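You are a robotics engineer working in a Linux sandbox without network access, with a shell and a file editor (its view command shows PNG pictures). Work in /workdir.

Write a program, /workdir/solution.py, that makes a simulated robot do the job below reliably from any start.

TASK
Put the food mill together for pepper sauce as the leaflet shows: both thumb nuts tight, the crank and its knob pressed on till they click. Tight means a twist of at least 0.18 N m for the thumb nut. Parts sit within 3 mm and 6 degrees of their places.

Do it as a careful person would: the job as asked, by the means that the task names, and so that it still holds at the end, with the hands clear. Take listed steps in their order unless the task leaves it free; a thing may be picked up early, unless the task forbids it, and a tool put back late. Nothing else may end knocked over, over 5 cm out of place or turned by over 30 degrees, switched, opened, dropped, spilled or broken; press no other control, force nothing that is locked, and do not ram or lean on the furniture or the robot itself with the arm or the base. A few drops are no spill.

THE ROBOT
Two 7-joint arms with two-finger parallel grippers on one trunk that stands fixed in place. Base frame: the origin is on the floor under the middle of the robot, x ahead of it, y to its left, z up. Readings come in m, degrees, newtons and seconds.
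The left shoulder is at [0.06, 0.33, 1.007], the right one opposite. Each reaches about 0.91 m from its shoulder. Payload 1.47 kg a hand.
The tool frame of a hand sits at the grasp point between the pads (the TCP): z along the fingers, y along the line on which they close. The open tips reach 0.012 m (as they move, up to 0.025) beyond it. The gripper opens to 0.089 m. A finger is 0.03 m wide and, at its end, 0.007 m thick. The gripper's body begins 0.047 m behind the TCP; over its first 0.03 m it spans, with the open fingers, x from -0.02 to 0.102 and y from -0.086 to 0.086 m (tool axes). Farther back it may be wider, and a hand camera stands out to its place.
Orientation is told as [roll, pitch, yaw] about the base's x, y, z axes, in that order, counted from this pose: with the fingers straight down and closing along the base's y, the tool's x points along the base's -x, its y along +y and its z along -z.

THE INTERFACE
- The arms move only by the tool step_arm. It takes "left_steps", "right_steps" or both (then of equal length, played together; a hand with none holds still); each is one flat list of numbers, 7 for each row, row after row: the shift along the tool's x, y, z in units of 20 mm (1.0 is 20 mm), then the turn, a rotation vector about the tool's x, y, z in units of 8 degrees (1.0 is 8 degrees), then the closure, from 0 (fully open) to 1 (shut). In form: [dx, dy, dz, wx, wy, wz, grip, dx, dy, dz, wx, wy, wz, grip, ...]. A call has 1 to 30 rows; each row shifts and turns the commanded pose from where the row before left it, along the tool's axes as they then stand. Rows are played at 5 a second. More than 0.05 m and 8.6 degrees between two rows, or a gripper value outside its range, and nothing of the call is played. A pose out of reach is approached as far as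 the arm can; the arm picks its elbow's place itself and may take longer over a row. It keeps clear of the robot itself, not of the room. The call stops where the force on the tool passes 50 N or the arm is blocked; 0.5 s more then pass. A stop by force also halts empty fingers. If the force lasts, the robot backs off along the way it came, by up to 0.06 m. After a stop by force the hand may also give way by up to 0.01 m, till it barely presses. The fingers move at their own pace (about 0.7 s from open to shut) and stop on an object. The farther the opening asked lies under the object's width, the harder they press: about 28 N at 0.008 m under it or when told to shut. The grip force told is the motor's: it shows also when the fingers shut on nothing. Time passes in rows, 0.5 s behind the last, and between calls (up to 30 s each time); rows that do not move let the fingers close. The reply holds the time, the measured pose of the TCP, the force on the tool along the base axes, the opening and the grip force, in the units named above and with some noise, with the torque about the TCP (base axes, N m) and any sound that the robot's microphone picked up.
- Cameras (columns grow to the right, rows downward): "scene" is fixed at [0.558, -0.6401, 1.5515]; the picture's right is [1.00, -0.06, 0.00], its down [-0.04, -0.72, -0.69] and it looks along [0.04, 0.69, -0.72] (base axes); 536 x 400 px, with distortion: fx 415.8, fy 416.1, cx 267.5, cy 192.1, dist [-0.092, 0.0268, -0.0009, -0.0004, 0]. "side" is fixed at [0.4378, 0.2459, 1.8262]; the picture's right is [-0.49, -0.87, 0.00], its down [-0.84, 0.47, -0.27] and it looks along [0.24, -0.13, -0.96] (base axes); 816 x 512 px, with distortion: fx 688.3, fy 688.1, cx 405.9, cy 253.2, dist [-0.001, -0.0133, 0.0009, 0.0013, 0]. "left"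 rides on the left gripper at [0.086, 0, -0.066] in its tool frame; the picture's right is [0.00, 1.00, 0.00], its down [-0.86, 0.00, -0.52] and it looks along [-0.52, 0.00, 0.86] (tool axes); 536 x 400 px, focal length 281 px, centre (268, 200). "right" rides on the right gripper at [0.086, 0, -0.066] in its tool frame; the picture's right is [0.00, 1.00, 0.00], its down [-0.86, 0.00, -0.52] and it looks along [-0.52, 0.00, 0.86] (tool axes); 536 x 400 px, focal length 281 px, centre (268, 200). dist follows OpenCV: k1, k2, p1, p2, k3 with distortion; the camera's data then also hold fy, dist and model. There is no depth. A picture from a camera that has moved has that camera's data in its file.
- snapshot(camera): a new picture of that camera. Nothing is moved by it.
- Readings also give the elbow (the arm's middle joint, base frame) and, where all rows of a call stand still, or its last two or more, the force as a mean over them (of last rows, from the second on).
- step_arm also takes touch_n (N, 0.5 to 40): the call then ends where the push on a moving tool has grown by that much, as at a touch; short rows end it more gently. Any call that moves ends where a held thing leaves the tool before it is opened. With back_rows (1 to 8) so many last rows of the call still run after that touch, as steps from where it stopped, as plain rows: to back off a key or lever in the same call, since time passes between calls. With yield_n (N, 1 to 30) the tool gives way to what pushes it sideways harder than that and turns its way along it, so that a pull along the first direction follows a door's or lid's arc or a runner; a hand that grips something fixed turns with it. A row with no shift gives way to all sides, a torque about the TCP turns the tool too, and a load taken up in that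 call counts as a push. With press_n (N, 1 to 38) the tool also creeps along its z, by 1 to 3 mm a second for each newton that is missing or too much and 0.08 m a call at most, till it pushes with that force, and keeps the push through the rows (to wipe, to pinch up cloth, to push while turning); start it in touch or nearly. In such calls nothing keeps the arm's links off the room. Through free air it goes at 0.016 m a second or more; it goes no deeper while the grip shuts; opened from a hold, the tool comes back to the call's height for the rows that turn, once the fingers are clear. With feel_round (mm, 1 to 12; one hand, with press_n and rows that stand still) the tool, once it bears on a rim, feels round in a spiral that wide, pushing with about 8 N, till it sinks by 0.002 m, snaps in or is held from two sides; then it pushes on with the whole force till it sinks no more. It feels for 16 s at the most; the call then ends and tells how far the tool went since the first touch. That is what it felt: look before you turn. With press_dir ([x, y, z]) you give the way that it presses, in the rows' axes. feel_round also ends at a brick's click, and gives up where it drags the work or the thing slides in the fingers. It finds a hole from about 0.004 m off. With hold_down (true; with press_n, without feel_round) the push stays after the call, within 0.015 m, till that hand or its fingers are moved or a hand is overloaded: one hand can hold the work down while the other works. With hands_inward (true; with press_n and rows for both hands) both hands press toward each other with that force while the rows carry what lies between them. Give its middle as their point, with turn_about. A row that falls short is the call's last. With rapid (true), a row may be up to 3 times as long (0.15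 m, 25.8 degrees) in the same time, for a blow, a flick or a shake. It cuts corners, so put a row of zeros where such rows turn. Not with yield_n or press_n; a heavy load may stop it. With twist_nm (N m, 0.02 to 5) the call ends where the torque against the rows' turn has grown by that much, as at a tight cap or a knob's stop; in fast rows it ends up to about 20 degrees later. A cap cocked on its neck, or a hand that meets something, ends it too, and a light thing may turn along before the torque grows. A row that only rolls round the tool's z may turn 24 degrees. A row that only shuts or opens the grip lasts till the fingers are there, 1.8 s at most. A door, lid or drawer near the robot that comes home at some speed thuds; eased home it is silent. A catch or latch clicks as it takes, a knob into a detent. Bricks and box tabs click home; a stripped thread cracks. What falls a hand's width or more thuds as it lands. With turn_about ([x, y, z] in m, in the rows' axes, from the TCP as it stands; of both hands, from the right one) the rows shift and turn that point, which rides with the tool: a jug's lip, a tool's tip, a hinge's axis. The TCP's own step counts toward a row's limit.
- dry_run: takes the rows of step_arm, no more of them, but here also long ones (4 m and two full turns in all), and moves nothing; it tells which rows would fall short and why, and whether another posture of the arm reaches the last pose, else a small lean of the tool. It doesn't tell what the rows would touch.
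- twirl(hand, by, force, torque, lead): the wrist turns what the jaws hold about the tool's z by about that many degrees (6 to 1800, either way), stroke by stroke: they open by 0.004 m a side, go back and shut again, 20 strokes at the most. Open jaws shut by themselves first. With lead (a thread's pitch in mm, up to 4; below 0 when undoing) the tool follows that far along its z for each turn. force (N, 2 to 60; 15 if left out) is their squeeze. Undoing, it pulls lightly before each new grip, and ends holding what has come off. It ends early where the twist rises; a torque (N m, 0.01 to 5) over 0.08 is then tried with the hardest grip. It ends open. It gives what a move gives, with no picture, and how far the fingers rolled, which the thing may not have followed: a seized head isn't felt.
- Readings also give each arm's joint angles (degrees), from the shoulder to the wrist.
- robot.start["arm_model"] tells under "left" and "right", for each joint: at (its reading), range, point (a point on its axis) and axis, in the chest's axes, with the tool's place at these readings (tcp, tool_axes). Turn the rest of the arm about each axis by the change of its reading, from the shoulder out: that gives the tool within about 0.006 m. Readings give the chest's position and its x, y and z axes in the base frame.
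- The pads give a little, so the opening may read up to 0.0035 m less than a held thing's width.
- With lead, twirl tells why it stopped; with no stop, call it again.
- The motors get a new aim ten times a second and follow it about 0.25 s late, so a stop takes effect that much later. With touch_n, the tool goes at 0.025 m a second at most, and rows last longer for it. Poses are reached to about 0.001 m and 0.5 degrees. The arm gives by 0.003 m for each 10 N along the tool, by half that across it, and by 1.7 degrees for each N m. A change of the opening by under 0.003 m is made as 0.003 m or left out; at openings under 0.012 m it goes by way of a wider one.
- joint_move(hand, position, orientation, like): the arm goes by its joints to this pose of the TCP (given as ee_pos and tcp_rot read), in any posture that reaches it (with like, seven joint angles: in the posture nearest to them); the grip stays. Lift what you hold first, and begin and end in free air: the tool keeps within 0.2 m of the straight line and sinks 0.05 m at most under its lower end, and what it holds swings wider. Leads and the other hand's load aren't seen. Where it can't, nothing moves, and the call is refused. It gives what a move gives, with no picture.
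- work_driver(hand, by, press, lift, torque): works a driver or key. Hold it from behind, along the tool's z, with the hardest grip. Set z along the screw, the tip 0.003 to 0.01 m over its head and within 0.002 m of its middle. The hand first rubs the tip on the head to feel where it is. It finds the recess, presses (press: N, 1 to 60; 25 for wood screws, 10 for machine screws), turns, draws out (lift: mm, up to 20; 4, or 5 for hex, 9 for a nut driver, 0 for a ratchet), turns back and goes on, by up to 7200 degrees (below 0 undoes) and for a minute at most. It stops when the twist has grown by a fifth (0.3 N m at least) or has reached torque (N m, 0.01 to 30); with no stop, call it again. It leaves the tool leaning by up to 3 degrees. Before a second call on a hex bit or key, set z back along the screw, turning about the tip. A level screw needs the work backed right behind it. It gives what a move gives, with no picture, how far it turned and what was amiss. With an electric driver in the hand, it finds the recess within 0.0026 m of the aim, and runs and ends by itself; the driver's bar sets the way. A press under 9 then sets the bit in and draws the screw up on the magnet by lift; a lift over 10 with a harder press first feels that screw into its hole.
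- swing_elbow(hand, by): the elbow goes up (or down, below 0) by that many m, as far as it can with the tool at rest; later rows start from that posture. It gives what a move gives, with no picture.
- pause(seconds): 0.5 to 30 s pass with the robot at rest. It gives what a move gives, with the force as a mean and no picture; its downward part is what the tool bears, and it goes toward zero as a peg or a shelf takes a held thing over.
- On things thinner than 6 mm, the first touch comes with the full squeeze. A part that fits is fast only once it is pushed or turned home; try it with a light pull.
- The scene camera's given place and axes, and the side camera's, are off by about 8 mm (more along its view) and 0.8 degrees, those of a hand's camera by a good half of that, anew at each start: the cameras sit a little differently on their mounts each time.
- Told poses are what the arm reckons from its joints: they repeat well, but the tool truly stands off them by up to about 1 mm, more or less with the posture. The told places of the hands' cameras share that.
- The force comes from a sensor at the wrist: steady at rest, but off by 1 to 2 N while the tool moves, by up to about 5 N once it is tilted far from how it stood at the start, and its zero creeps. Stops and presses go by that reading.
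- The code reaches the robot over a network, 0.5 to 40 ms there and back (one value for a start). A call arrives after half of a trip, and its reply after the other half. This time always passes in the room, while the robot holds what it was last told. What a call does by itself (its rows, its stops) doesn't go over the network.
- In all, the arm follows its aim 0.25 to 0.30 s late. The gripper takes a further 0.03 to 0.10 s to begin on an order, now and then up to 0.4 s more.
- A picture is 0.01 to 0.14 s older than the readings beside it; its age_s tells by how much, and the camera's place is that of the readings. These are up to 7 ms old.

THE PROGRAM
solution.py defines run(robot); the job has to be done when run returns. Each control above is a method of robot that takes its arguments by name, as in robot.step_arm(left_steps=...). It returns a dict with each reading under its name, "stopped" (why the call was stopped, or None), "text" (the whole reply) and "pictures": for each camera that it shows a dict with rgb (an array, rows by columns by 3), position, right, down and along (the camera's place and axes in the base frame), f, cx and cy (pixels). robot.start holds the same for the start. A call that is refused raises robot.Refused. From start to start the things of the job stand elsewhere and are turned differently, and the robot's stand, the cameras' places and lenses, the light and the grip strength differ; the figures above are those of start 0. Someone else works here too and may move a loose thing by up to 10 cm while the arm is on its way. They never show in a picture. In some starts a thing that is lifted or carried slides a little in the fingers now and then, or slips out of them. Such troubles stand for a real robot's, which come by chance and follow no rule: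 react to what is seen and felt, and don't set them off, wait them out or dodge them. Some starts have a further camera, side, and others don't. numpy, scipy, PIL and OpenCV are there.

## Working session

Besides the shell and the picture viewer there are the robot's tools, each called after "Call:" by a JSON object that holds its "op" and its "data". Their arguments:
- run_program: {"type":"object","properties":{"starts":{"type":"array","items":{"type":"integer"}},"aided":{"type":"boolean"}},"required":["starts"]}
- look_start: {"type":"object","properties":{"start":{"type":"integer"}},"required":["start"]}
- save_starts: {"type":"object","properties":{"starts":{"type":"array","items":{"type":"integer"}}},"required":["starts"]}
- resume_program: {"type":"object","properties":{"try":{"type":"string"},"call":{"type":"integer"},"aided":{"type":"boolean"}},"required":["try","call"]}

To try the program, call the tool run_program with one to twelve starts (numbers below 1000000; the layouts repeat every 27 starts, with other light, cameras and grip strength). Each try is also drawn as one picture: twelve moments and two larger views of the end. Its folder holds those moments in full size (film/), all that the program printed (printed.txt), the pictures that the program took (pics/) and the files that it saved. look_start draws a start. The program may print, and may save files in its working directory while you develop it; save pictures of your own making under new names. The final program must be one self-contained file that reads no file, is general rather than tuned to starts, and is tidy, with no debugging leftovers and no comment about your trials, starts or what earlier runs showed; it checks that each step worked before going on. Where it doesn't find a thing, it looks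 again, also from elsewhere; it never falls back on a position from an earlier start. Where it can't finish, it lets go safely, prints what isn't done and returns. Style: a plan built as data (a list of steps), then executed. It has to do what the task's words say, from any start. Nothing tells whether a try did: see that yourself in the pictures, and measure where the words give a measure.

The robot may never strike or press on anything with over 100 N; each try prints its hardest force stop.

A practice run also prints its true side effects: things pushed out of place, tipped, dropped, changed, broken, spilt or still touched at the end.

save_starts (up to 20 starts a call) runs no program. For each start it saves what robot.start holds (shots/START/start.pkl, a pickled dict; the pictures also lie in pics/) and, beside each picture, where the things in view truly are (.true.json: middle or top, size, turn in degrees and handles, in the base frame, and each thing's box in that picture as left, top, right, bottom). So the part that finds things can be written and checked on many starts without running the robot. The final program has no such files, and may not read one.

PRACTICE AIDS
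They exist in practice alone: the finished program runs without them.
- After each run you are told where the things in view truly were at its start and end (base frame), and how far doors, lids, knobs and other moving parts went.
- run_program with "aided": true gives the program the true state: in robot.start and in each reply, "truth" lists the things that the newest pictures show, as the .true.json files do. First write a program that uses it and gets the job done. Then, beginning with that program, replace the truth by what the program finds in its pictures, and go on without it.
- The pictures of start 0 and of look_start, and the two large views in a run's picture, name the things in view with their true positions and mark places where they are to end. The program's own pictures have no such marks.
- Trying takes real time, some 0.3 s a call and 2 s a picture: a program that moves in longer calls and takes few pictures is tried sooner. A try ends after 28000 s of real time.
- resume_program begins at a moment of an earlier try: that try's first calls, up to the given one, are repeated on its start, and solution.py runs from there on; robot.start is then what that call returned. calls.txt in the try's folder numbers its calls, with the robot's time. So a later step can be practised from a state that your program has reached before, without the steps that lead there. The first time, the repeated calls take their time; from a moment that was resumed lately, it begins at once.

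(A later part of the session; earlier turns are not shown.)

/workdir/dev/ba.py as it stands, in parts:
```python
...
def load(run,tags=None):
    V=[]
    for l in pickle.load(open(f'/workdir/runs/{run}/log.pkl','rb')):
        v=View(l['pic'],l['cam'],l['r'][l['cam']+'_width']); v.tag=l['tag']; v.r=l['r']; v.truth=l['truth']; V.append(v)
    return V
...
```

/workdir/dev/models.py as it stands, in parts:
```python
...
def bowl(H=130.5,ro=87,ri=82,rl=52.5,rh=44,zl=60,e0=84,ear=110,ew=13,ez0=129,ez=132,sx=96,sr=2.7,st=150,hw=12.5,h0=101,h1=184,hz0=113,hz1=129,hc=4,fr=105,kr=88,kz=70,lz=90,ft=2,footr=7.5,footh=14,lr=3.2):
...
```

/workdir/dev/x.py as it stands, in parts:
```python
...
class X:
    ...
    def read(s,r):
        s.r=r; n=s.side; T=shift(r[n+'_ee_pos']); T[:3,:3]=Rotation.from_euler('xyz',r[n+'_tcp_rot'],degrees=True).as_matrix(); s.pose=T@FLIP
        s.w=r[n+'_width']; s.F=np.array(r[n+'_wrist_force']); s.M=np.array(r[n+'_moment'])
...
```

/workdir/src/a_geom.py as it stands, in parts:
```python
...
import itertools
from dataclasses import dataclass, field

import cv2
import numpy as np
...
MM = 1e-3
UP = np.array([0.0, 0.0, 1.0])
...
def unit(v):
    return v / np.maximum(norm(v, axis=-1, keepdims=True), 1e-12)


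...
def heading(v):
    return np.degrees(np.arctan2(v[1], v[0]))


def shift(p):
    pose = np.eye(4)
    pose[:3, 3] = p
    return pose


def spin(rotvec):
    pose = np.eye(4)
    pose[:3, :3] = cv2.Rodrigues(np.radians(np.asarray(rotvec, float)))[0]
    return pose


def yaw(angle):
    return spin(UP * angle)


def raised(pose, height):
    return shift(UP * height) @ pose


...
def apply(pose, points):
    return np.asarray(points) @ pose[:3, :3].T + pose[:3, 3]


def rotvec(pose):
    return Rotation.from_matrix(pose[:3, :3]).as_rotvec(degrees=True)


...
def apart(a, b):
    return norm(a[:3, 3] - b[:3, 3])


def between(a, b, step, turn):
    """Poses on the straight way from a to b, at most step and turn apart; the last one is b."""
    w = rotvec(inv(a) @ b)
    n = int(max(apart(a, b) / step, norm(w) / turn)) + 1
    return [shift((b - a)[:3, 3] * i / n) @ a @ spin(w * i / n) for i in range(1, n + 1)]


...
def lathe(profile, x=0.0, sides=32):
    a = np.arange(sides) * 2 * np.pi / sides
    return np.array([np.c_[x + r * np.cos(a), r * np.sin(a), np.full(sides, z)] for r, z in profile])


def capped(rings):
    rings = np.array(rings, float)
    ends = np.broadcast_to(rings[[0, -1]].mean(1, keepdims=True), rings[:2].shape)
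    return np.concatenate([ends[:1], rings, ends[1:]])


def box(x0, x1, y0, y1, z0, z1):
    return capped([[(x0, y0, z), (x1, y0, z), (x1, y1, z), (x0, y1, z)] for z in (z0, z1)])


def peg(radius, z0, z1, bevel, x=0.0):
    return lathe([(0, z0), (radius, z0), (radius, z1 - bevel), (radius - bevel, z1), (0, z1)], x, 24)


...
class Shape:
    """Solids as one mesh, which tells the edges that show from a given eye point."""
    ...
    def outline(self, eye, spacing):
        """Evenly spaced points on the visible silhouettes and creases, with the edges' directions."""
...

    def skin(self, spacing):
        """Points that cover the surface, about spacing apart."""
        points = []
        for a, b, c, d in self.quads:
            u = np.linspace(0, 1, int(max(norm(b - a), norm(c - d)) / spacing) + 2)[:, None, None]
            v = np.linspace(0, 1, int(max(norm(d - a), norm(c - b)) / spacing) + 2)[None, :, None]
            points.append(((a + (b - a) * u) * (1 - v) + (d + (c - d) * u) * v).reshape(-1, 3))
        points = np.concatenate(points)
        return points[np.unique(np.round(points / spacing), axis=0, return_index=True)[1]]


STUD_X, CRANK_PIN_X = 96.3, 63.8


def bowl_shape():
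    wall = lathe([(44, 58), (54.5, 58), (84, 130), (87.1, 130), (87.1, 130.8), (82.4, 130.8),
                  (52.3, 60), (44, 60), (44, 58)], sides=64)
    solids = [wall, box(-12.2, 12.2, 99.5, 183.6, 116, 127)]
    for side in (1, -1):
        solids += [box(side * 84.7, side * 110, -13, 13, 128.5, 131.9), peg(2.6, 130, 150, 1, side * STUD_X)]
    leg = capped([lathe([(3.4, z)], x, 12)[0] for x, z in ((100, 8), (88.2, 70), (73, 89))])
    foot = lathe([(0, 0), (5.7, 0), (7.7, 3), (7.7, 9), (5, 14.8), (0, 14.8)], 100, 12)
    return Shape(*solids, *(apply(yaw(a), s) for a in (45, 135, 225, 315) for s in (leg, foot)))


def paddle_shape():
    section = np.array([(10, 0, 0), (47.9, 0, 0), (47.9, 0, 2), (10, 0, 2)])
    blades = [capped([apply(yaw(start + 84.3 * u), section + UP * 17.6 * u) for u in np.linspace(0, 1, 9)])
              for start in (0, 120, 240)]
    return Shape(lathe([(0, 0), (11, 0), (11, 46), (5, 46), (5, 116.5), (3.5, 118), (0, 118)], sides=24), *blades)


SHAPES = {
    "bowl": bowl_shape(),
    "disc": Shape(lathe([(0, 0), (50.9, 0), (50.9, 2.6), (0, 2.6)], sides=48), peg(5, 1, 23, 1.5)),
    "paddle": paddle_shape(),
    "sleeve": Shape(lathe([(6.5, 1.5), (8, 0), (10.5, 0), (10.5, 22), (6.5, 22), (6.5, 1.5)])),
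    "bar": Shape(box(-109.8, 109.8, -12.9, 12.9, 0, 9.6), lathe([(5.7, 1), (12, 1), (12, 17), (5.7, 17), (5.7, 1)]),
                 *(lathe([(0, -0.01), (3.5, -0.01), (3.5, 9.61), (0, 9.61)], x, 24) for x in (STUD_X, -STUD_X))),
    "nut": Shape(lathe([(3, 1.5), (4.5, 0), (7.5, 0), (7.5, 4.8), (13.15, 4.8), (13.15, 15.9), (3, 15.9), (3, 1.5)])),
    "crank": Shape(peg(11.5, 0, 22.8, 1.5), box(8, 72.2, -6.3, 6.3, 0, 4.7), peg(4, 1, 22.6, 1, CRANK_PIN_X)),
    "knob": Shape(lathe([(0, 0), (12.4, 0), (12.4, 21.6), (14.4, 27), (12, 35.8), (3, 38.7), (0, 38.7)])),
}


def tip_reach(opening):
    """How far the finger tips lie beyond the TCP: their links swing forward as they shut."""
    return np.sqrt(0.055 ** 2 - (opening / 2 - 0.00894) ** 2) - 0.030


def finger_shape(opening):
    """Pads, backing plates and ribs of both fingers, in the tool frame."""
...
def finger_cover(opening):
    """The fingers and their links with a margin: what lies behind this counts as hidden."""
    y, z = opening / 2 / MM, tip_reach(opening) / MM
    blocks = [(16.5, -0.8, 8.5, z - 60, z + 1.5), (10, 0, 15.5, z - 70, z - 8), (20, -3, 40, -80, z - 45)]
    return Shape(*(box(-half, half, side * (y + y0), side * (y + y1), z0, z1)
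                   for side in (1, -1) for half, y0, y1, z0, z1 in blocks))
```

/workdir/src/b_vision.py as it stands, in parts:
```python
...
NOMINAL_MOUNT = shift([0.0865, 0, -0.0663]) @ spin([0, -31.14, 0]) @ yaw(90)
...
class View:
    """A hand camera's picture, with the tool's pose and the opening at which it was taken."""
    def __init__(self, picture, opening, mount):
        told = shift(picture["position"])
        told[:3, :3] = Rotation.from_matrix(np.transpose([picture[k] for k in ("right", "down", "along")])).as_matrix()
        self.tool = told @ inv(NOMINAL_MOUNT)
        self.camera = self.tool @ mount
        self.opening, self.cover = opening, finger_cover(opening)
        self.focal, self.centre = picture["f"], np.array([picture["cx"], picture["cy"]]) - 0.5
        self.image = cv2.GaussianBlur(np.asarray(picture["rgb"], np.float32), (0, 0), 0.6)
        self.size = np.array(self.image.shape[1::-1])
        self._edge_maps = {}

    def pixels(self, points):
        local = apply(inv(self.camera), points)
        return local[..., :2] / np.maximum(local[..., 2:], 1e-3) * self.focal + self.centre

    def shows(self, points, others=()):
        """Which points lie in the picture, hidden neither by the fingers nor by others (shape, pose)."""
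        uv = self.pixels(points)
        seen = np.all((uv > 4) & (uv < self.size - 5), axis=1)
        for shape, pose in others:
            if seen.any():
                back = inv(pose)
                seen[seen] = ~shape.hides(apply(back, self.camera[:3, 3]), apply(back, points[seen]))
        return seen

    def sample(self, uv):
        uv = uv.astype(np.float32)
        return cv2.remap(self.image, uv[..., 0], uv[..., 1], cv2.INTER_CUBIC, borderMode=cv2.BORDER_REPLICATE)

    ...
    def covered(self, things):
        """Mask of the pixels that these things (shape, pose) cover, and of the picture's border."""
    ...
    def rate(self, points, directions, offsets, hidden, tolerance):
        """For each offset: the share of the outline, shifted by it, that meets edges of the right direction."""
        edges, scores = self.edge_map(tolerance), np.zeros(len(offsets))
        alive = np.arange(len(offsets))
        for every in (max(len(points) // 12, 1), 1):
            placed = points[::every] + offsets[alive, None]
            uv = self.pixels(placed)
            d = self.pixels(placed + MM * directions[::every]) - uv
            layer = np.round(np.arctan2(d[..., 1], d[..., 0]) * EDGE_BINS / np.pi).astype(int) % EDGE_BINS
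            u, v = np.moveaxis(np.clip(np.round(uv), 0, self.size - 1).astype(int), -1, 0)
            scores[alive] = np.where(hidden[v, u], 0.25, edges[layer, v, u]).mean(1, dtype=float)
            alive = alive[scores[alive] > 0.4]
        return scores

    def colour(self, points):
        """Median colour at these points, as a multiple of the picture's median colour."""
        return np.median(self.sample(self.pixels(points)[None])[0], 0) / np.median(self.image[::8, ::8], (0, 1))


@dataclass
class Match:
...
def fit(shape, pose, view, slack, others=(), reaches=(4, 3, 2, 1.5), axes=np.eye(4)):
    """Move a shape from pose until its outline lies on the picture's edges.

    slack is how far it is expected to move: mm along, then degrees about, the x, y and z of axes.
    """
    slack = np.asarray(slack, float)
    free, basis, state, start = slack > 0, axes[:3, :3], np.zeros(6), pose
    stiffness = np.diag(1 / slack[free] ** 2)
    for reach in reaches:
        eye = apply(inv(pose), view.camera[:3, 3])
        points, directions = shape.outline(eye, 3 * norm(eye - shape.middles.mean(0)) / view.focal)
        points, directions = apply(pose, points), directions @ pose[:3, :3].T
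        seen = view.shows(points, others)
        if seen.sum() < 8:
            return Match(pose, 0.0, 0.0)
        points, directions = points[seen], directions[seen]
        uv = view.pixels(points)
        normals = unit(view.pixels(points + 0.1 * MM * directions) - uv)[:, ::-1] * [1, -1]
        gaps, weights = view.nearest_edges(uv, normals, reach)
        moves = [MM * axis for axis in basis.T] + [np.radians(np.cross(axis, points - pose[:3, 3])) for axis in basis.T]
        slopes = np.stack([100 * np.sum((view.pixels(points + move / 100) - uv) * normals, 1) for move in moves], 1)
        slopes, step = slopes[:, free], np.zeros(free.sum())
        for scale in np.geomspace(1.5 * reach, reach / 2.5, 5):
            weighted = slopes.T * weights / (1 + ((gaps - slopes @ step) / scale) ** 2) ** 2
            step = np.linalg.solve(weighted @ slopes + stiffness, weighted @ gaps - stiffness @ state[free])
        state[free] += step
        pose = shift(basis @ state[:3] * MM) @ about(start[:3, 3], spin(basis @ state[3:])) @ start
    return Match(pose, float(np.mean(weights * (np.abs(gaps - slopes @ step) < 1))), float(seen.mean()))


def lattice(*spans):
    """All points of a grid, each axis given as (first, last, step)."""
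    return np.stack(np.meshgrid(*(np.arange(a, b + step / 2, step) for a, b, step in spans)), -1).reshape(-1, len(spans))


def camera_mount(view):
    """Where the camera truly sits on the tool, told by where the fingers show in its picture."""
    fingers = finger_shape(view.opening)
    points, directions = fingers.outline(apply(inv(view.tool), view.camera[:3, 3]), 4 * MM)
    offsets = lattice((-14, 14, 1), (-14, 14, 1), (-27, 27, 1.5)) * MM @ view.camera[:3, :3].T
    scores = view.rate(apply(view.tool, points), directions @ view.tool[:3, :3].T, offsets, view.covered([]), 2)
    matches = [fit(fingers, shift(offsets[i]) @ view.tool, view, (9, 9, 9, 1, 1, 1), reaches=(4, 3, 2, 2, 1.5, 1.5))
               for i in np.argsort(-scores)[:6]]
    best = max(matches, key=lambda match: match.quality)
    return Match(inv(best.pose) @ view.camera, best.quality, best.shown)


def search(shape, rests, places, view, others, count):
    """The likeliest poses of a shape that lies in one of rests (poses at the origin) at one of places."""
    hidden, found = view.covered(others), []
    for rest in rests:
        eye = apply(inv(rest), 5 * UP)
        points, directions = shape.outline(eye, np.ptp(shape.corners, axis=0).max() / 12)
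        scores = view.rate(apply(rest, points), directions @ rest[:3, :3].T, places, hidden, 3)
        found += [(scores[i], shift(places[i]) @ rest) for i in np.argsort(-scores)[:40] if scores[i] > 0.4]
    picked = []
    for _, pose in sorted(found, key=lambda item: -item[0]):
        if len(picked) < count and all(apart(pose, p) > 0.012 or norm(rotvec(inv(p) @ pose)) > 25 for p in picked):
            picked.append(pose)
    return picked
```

```bash
cd /workdir; python3 - <<'E'
s=open('src/a_geom.py').read()
a=s.index('STUD_X, CRANK_PIN_X'); b=s.index('def tip_reach')
s=s[:a]+'''STUD_X, CRANK_PIN_X = 96.3, 63.8


def bowl_shape():
    wall = lathe([(44, 57.3), (54.5, 57.3), (84, 129), (87.1, 129), (87.1, 129.8), (82.4, 129.8),
                  (52.3, 59.3), (44, 59.3), (44, 57.3)], sides=64)
    solids = [wall, box(-12.2, 12.2, 99.5, 183.6, 115, 126)]
    for side in (1, -1):
        solids += [box(side * 84.7, side * 110, -13, 13, 127.5, 130.8), peg(2.6, 129, 149.5, 1, side * STUD_X)]
    leg = capped([lathe([(3.4, z)], x, 12)[0] for x, z in ((100, 7), (88.2, 69), (73, 88))])
    foot = lathe([(0, 0), (5.7, 0), (7.7, 2.5), (7.7, 8.5), (5, 14), (0, 14)], 100, 12)
    return Shape(*solids, *(apply(yaw(a), s) for a in (45, 135, 225, 315) for s in (leg, foot)))


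def paddle_shape():
    section = np.array([(10, 0, 0), (47.9, 0, 0), (47.9, 0, 2), (10, 0, 2)])
    blades = [capped([apply(yaw(start + 84.3 * u), section + UP * 17.6 * u) for u in np.linspace(0, 1, 9)])
              for start in (0, 120, 240)]
    return Shape(lathe([(0, 0), (11, 0), (11, 45.3), (5, 45.3), (5, 116.5), (3.5, 118), (0, 118)], sides=24), *blades)


def bar_shape():
    holes = [lathe([(0, -0.01), (3.5, -0.01), (3.5, 9.81), (0, 9.81)], x, 24) for x in (STUD_X, -STUD_X)]
    boss = lathe([(5.7, 1), (12, 1), (12, 17), (5.7, 17), (5.7, 1)])
    return Shape(box(-109.8, 109.8, -12.9, 12.9, 0, 9.8), boss, *holes)


@dataclass(frozen=True)
class Kind:
    """What a part looks like and where it is gripped. Its origin is on its axis, at its foot."""
    shape: Shape
    width: float = 0.0              # across the place of the grip
    low: float = 0.0                # height over its foot down to which the fingers go
    repeat: int = 0                 # turn after which it looks the same; 0 if it is round
    tint: tuple = None              # how its red, green and blue differ from grey
    azimuths: range = range(0, 360, 15)     # of the grip, round its axis
    offsets: tuple = (0.0,)                 # of the grip, along its x axis

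    @property
    def height(self):
        return self.shape.corners[:, 2].max()


BOWL = Kind(bowl_shape(), repeat=360)
DISC = Kind(Shape(lathe([(0, 0), (50.9, 0), (50.9, 2.6), (0, 2.6)], sides=48), peg(5, 1, 23, 1.5)), 0.010, 0.0055)
PADDLE = Kind(paddle_shape(), 0.010, 0.085, repeat=120)
SLEEVE = Kind(Shape(lathe([(6.5, 1.5), (8, 0), (10.5, 0), (10.5, 22), (6.5, 22), (6.5, 1.5)])),
              0.021, 0.004, tint=(-0.6, -0.2, 0.8))
BAR = Kind(bar_shape(), 0.026, 0.002, repeat=180, azimuths=range(0, 360, 180),
           offsets=(0.0, 0.01, -0.01, 0.02, -0.02, 0.035, -0.035))
NUT = Kind(Shape(lathe([(3, 1.5), (4.5, 0), (7.5, 0), (7.5, 4.8), (13.15, 4.8), (13.15, 15.9), (3, 15.9), (3, 1.5)])),
           0.0265, 0.003, tint=(0.55, 0.25, -0.8))
CRANK = Kind(Shape(peg(11.5, 0, 22.8, 1.5), box(8, 72.2, -6.3, 6.3, 0, 4.7), peg(4, 1, 22.6, 1, CRANK_PIN_X)),
             0.023, 0.007, repeat=360)
KNOB = Kind(Shape(lathe([(0, 0), (12.4, 0), (12.4, 21.6), (14.4, 27), (12, 35.8), (3, 38.7), (0, 38.7)])),
            0.029, 0.010, tint=(0.8, -0.35, -0.45))


'''+s[b:]+'''

def hand_skin(opening):
    """Points on the whole gripper, in the tool frame: fingers, knuckles, body and camera."""
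    y, z, knuckle = opening / 2 / MM, tip_reach(opening) / MM, 54 + 0.4 * opening / MM
    pairs = [(15, y + 2, y + 7, z - 40, z - 0.5), (8, y + 7, y + 14, z - 40, z - 9),
             (14, y + 2, y + 33, z - 70, z - 40), (14, 20, knuckle, -90, z - 58)]
    fingers = [box(-half, half, side * y0, side * y1, z0, z1) for side in (1, -1) for half, y0, y1, z0, z1 in pairs]
    body = [box(-28, 28, -51, 51, -95, -44), box(-38, 38, -49, 49, -185, -95),
            box(-57, -30, -20, 20, -123, -85), box(30, 110, -13, 13, -130, -64)]
    return np.concatenate([Shape(*fingers).skin(0.006), Shape(*body).skin(0.009)])
'''
s=s.replace('from dataclasses import dataclass, field\n','from dataclasses import dataclass\nfrom functools import lru_cache\n').replace('def hand_skin','@lru_cache(maxsize=None)\ndef hand_skin').replace('    def skin(self','    @lru_cache(maxsize=None)\n    def skin(self')
s=s.replace('''def between(a, b''','''def angle_between(a, b):
    return norm(rotvec(inv(a) @ b))


def lattice(*spans):
    """All points of a grid, each axis given as (first, last, step)."""
    axes = [np.arange(first, last + step / 2, step) for first, last, step in spans]
    return np.stack(np.meshgrid(*axes), -1).reshape(-1, len(spans))


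def between(a, b''')
open('src/a_geom.py','w').write(s)

s=open('src/b_vision.py').read()
s=s.replace('''"""Which points lie in the picture, hidden neither by the fingers nor by others (shape, pose)."""''','''"""Which points lie in the picture and are not hidden by others (shape, pose)."""''')
s=s.replace('''        self.opening, self.cover = opening, finger_cover(opening)
''','''        self.opening, self.fingers = opening, (finger_cover(opening), self.tool)
''')
s=s.replace('''        seen = view.shows(points, others)
        if seen.sum() < 8:''','''        margin = np.cross(directions, points - view.camera[:3, 3]) * 2 / view.focal
        seen = view.shows(np.r_[points + margin, points - margin], others).reshape(2, -1).all(0)
        if seen.sum() < 8:''')
a=s.index('def lattice'); b=s.index('def camera_mount'); s=s[:a]+s[b:]
a=s.index('    def colour'); b=s.index('@dataclass')
s=s[:a]+'''    def has_tint(self, points, tint):
        """Whether the colour at these points differs from the picture's in the way given."""
        colour = np.median(self.sample(self.pixels(points)[None])[0], 0) / np.median(self.image[::8, ::8], (0, 1))
        chroma = colour / max(colour.mean(), 1e-6) - 1
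        return norm(chroma) > 0.12 and unit(chroma) @ unit(np.array(tint)) > 0.85


'''+s[b:]
s=s[:s.index('def search')]+'''def search(shape, rests, places, view, others, count, spacing):
    """The likeliest poses of a shape that lies in one of rests (poses at the origin) at one of places.

    spacing is that of the points on its outline; poses that differ by less count as one.
    """
    hidden, found = view.covered(others), []
    for rest in rests:
        points, directions = shape.outline(apply(inv(rest), view.camera[:3, 3] - places.mean(0)), spacing)
        scores = view.rate(apply(rest, points), directions @ rest[:3, :3].T, places, hidden, 3)
        found += [(scores[i], shift(places[i]) @ rest) for i in np.argsort(-scores)[:40] if scores[i] > 0.3]
    picked = []
    for _, pose in sorted(found, key=lambda item: -item[0]):
        if len(picked) == count:
            break
        if all(apart(pose, other) > 2 * spacing or angle_between(pose, other) > 20 for other in picked):
            picked.append(pose)
    return picked
'''
s=s.replace("alive = alive[scores[alive] > 0.4]","alive = alive[scores[alive] >= min(0.4, 0.7 * scores.max())]")
open('src/b_vision.py','w').write(s)
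E
cat > src/c_arm.py <<'E'
# ---------------------------------------------------------------- moving

FULL_OPENING = 0.0888
TOOL_AT_ZERO = np.diag([-1.0, 1, -1, 1])
ELBOW_UP = [0, 10, 0, 100, 0, 60, 0]
UPPER_ARM, FOREARM, WRIST_OFFSET, WRIST_TO_TCP = 0.2977, 0.3511, 0.076, 0.2468


class Trouble(Exception):
    """Something didn't go as it should."""


def attitude(azimuth, tilt):
    """Fingers down and leaning toward azimuth by tilt, with the camera on that side."""
    return yaw(azimuth) @ spin([0, -tilt, 0]) @ np.diag([1.0, -1, -1, 1])


def tilt_of(tool):
    return np.degrees(np.arctan2(tool[2, 0], -tool[2, 2]))


class Arm:
    """One arm with its gripper and camera, and the part that it holds."""

    def __init__(self, robot, side):
        self.robot, self.side = robot, side
        self.shoulder = np.add(robot.start["chest position"], robot.start["arm_model"][side]["point"][0])
        self.home = shift(self.shoulder * [1, 1.25, 1] + [0.44, 0, 0.03]) @ attitude(0, 10)
        self.mount = None
        self.closure = 0.0
        self.load, self.load_in_tool = None, None
        self._read(robot.start)
        self.aim = self.pose

    def _read(self, reply):
        pose = shift(reply[f"{self.side}_ee_pos"])
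        pose[:3, :3] = Rotation.from_euler("xyz", reply[f"{self.side}_tcp_rot"], degrees=True).as_matrix()
        self.pose = pose @ TOOL_AT_ZERO
        self.opening = reply[f"{self.side}_width"]
        self.force = np.array(reply[f"{self.side}_wrist_force"])
        self.stopped = reply["stopped"]
        self.heard = " ".join(line for line in reply["text"].splitlines() if line.startswith("heard"))
        if self.load:
            self.load.pose = self.pose @ self.load_in_tool

    def strain(self, pose):
        """How awkward a pose of the tool is for this arm; infinite if it is out of reach."""
        x, y, z = (self.shoulder - pose[:3, 3]) @ pose[:3, :3]
        out, up = np.hypot(x, y) - WRIST_OFFSET, -z - WRIST_TO_TCP
        stretch, roll = np.hypot(out, up), abs(heading([-x, y]))
        if not 0.2 < stretch < UPPER_ARM + FOREARM - 0.004 or roll > 135:
            return np.inf
        to_elbow = np.degrees(np.arccos((FOREARM ** 2 + stretch ** 2 - UPPER_ARM ** 2) / (2 * FOREARM * stretch)))
        if heading([up, out]) - to_elbow < 25:      # the wrist would straighten and flip over
            return np.inf
        return (roll / 70) ** 2 + max(stretch - 0.615, 0) / 0.015

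    def unfold(self):
        """Go to the home pose by the joints, elbow up."""
        angles = Rotation.from_matrix((self.home @ TOOL_AT_ZERO)[:3, :3]).as_euler("xyz", degrees=True)
        self._read(self.robot.joint_move(hand=self.side, position=self.home[:3, 3].tolist(),
                                         orientation=angles.tolist(), like=ELBOW_UP))
        self.aim = self.pose

    def follow(self, poses, **options):
        """Play one row for each pose, going on from the last aim. Tells whether the call was stopped."""
        rows = []
        for pose in poses:
            step = inv(self.aim) @ pose
            move, turn = np.round(step[:3, 3], 4), np.round(rotvec(step), 2)
            self.aim = self.aim @ shift(move) @ spin(turn)
            rows.append([*(move / 0.02), *(turn / 8), self.closure])
        for first in range(0, len(rows), 30):
            steps = {f"{self.side}_steps": np.ravel(rows[first:first + 30]).tolist()}
            self._read(self.robot.step_arm(**steps, **options))
            if self.stopped:
                self.aim = self.pose
                return True
        return False

    def move(self, *goals, within=0.002):
        """Go through free air by way of these poses, and make sure of the last one."""
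        for _ in range(3):
            self.aim = self.pose
            way = [pose for a, b in zip((self.pose, *goals), goals) for pose in between(a, b, 0.035, 8)]
            if self.follow(way + [goals[-1]]):
                raise Trouble(f"the {self.side} arm was stopped: {self.stopped}")
            goals = goals[-1:]
            if apart(self.pose, goals[0]) < within and angle_between(self.pose, goals[0]) < 1:
                return
        if apart(self.pose, goals[0]) > 0.005 or angle_between(self.pose, goals[0]) > 3:
            raise Trouble(f"the {self.side} arm doesn't reach its aim")

    def feel(self, *goals, force):
        """Go slowly by way of these poses until something pushes back. Tells whether it did."""
        self.aim = self.pose
        way = [pose for a, b in zip((self.pose, *goals), goals) for pose in between(a, b, 0.004, 2)]
        return self.follow(way, touch_n=force)

    def set_opening(self, opening):
        closure = float(np.clip(1 - opening / FULL_OPENING, 0, 1))
        if closure != self.closure:
            self.closure = closure
            self.follow([self.aim])

    def look(self):
        """Take a picture. The first one also tells how the camera sits on the tool."""
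        picture = self.robot.snapshot(camera=self.side)["pictures"][self.side]
        if self.mount is None:
            mount = camera_mount(View(picture, self.opening, NOMINAL_MOUNT))
            if mount.quality < 0.4:
                raise Trouble(f"the {self.side} camera doesn't show its fingers clearly")
            self.mount = mount.pose
        return View(picture, self.opening, self.mount)
E
cat > src/d_scene.py <<'E'
# ---------------------------------------------------------------- where the parts are

TABLE = 0.74
AREA_X, AREA_Y = (0.50, 0.92), (-0.45, 0.53)
FOUND, TRACKED = 0.55, 0.4      # least quality of a match: anywhere on the table, and where it is expected


@dataclass(eq=False)
class Part:
    name: str
    kind: Kind
    pose: np.ndarray = None     # None while its place isn't known
    fitted: bool = False        # it belongs to the mill and moves with the bowl


class Relief:
    """The heights of some parts over the work area, widened sideways by a margin."""
    CELL = 0.002
    CORNER, SIZE = np.array([0.2, -0.8]), np.array([500, 800])

    def __init__(self, parts, margin):
        heights = np.full(self.SIZE, TABLE, np.float32)
        for part in parts:
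            points = apply(part.pose, part.kind.shape.skin(0.003))
            np.maximum.at(heights, self._cells(points), points[:, 2])
        across = 2 * round(margin / self.CELL) + 1
        self.heights = cv2.dilate(heights, cv2.getStructuringElement(cv2.MORPH_ELLIPSE, (across, across)))

    def _cells(self, points):
        return tuple(np.clip((points[:, :2] - self.CORNER) / self.CELL, 0, self.SIZE - 1).astype(int).T)

    def below(self, points):
        """Which of the points are clear of the table and the parts, with nothing overhead."""
        return points[:, 2] > self.heights[self._cells(points)]


class Scene:
    """The parts, and what the pictures tell of their poses."""

    def __init__(self, kinds):
        self.parts = {name: Part(name, kind) for name, kind in kinds.items()}
        self.bowl = self.parts["bowl"]
        self.bowl.fitted = True

    def known(self, but=None):
        return [part for part in self.parts.values() if part.pose is not None and part is not but]

    def top(self, but=None):
        """Height of the highest thing on the table."""
        tops = [apply(part.pose, part.kind.shape.corners)[:, 2].max() for part in self.known(but)]
        return max([TABLE + BOWL.height, *tops])

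    def others(self, part, view):
        return [view.fingers] + [(other.kind.shape, other.pose) for other in self.known(but=part)]

    def _best(self, part, view, guesses, slack, axes=np.eye(4), least_shown=0.1):
        """The best of the matches that start from these guesses and have the part's colour."""
        kind, others, best = part.kind, self.others(part, view), Match(None, 0.0, 0.0)
        for guess in guesses:
            match = fit(kind.shape, guess, view, slack, others, axes=axes)
            if match.shown < least_shown or match.quality < best.quality + 0.01:
                continue
            if kind.tint:
                points = apply(match.pose, kind.shape.skin(0.003))
                points = points[view.shows(points, others)]
                if len(points) == 0 or not view.has_tint(points, kind.tint):
                    continue
            best = match
        return best

    def _near(self, part, view, guess, turns, slack, axes=np.eye(4), hiding=()):
        """The best match near a guess, shifted along the x and y of axes and turned about their z."""
        shape = part.kind.shape
        step = 2 * apart(guess, view.camera) / view.focal
        places = guess[:3, 3] + lattice((-0.012, 0.012, step), (-0.012, 0.012, step), (0, 0, 1)) @ axes[:3, :3].T
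        rests = [spin(axes[:3, 2] * turn) @ shift(-guess[:3, 3]) @ guess for turn in turns]
        spacing = np.ptp(shape.corners, axis=0).max() / 60 + MM
        guesses = search(shape, rests, places, view, [view.fingers, *hiding], 2, spacing)
        return self._best(part, view, [guess, *guesses], slack, axes)

    def _on_table(self, part, view, guess, span):
        """The best match on the table near a guess, turned by up to span either way."""
        turning = part.kind.repeat > 0
        turns = np.arange(-span, span + 1, 3) if turning else [0]
        return self._near(part, view, guess, turns, (5, 5, 0.2, 0, 0, 5 * turning))

    def spot(self, part, views):
        """Search the whole table for a part. Tells whether it was found."""
        kind, finds = part.kind, []
        size = np.ptp(kind.shape.corners, axis=0).max()
        rests = [yaw(a) for a in np.arange(0, max(kind.repeat, 1), 0.9 / size)]
        for view in views:
            places = lattice((*AREA_X, 0.004), (*AREA_Y, 0.004), (TABLE, TABLE, 1))
            guesses = search(kind.shape, rests, places[view.shows(places)], view, self.others(part, view), 6, size / 12)
            finds.append((self._best(part, view, guesses, (8, 8, 0.2, 0, 0, 8 * (kind.repeat > 0)), least_shown=0.6), view))
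        match, view = max(finds, key=lambda find: find[0].quality * min(find[0].shown + 0.15, 1))
        if match.quality > 0:
            match = self._on_table(part, view, match.pose, kind.repeat / 2)
        if match.quality >= FOUND:
            part.pose = match.pose
        return match.quality >= FOUND

    def track_loose(self, part, view):
        """Correct the pose of a part on the table. Tells whether it is still about there."""
        match = self._on_table(part, view, part.pose, part.kind.repeat / 2)
        if match.quality >= TRACKED:
            part.pose = match.pose
        return match.quality >= TRACKED

    def track_held(self, arm, view):
        """Correct how a part lies in the fingers, where it can slide and swing between the pads."""
        part, axes = arm.load, np.eye(4)
        guess = view.tool @ arm.load_in_tool
        across = unit(np.cross(view.tool[:3, 1], guess[:3, 2]))
        axes[:3, :3] = np.c_[np.cross(across, view.tool[:3, 1]), across, view.tool[:3, 1]]
        match = self._near(part, view, guess, range(-12, 13, 3), (3, 3, 0.3, 2 * (part.kind.repeat > 0), 0, 2), axes)
        if match.quality < TRACKED:
            raise Trouble(f"the {part.name} doesn't show between the fingers")
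        part.pose, arm.load_in_tool = match.pose, inv(arm.pose) @ match.pose

    def move_mill(self, motion):
        for part in self.known():
            if part.fitted:
                part.pose = motion @ part.pose

    def track_mill(self, view):
        """Correct the pose of the bowl and of all that is fitted to it. Tells whether it is still about there."""
        guess = raised(self.bowl.pose, TABLE - self.bowl.pose[2, 3])
        match = self._on_table(self.bowl, view, guess, 6)
        if match.quality >= TRACKED:
            self.move_mill(match.pose @ inv(self.bowl.pose))
        return match.quality >= TRACKED

    def track_fitted(self, part, view):
        """Correct the pose of a part on the mill. Tells whether it shows there."""
        match = self._best(part, view, [part.pose], (1, 1, 0.5, 0, 0, 3 * (part.kind.repeat > 0)))
        if match.quality >= TRACKED:
            part.pose = match.pose
        return match.quality >= TRACKED
E
```

```text
(no output)
```

```bash
cd /workdir; wc -l src/*
```

```text
  275 src/a_geom.py
  166 src/b_vision.py
  114 src/c_arm.py
  139 src/d_scene.py
  694 total
```

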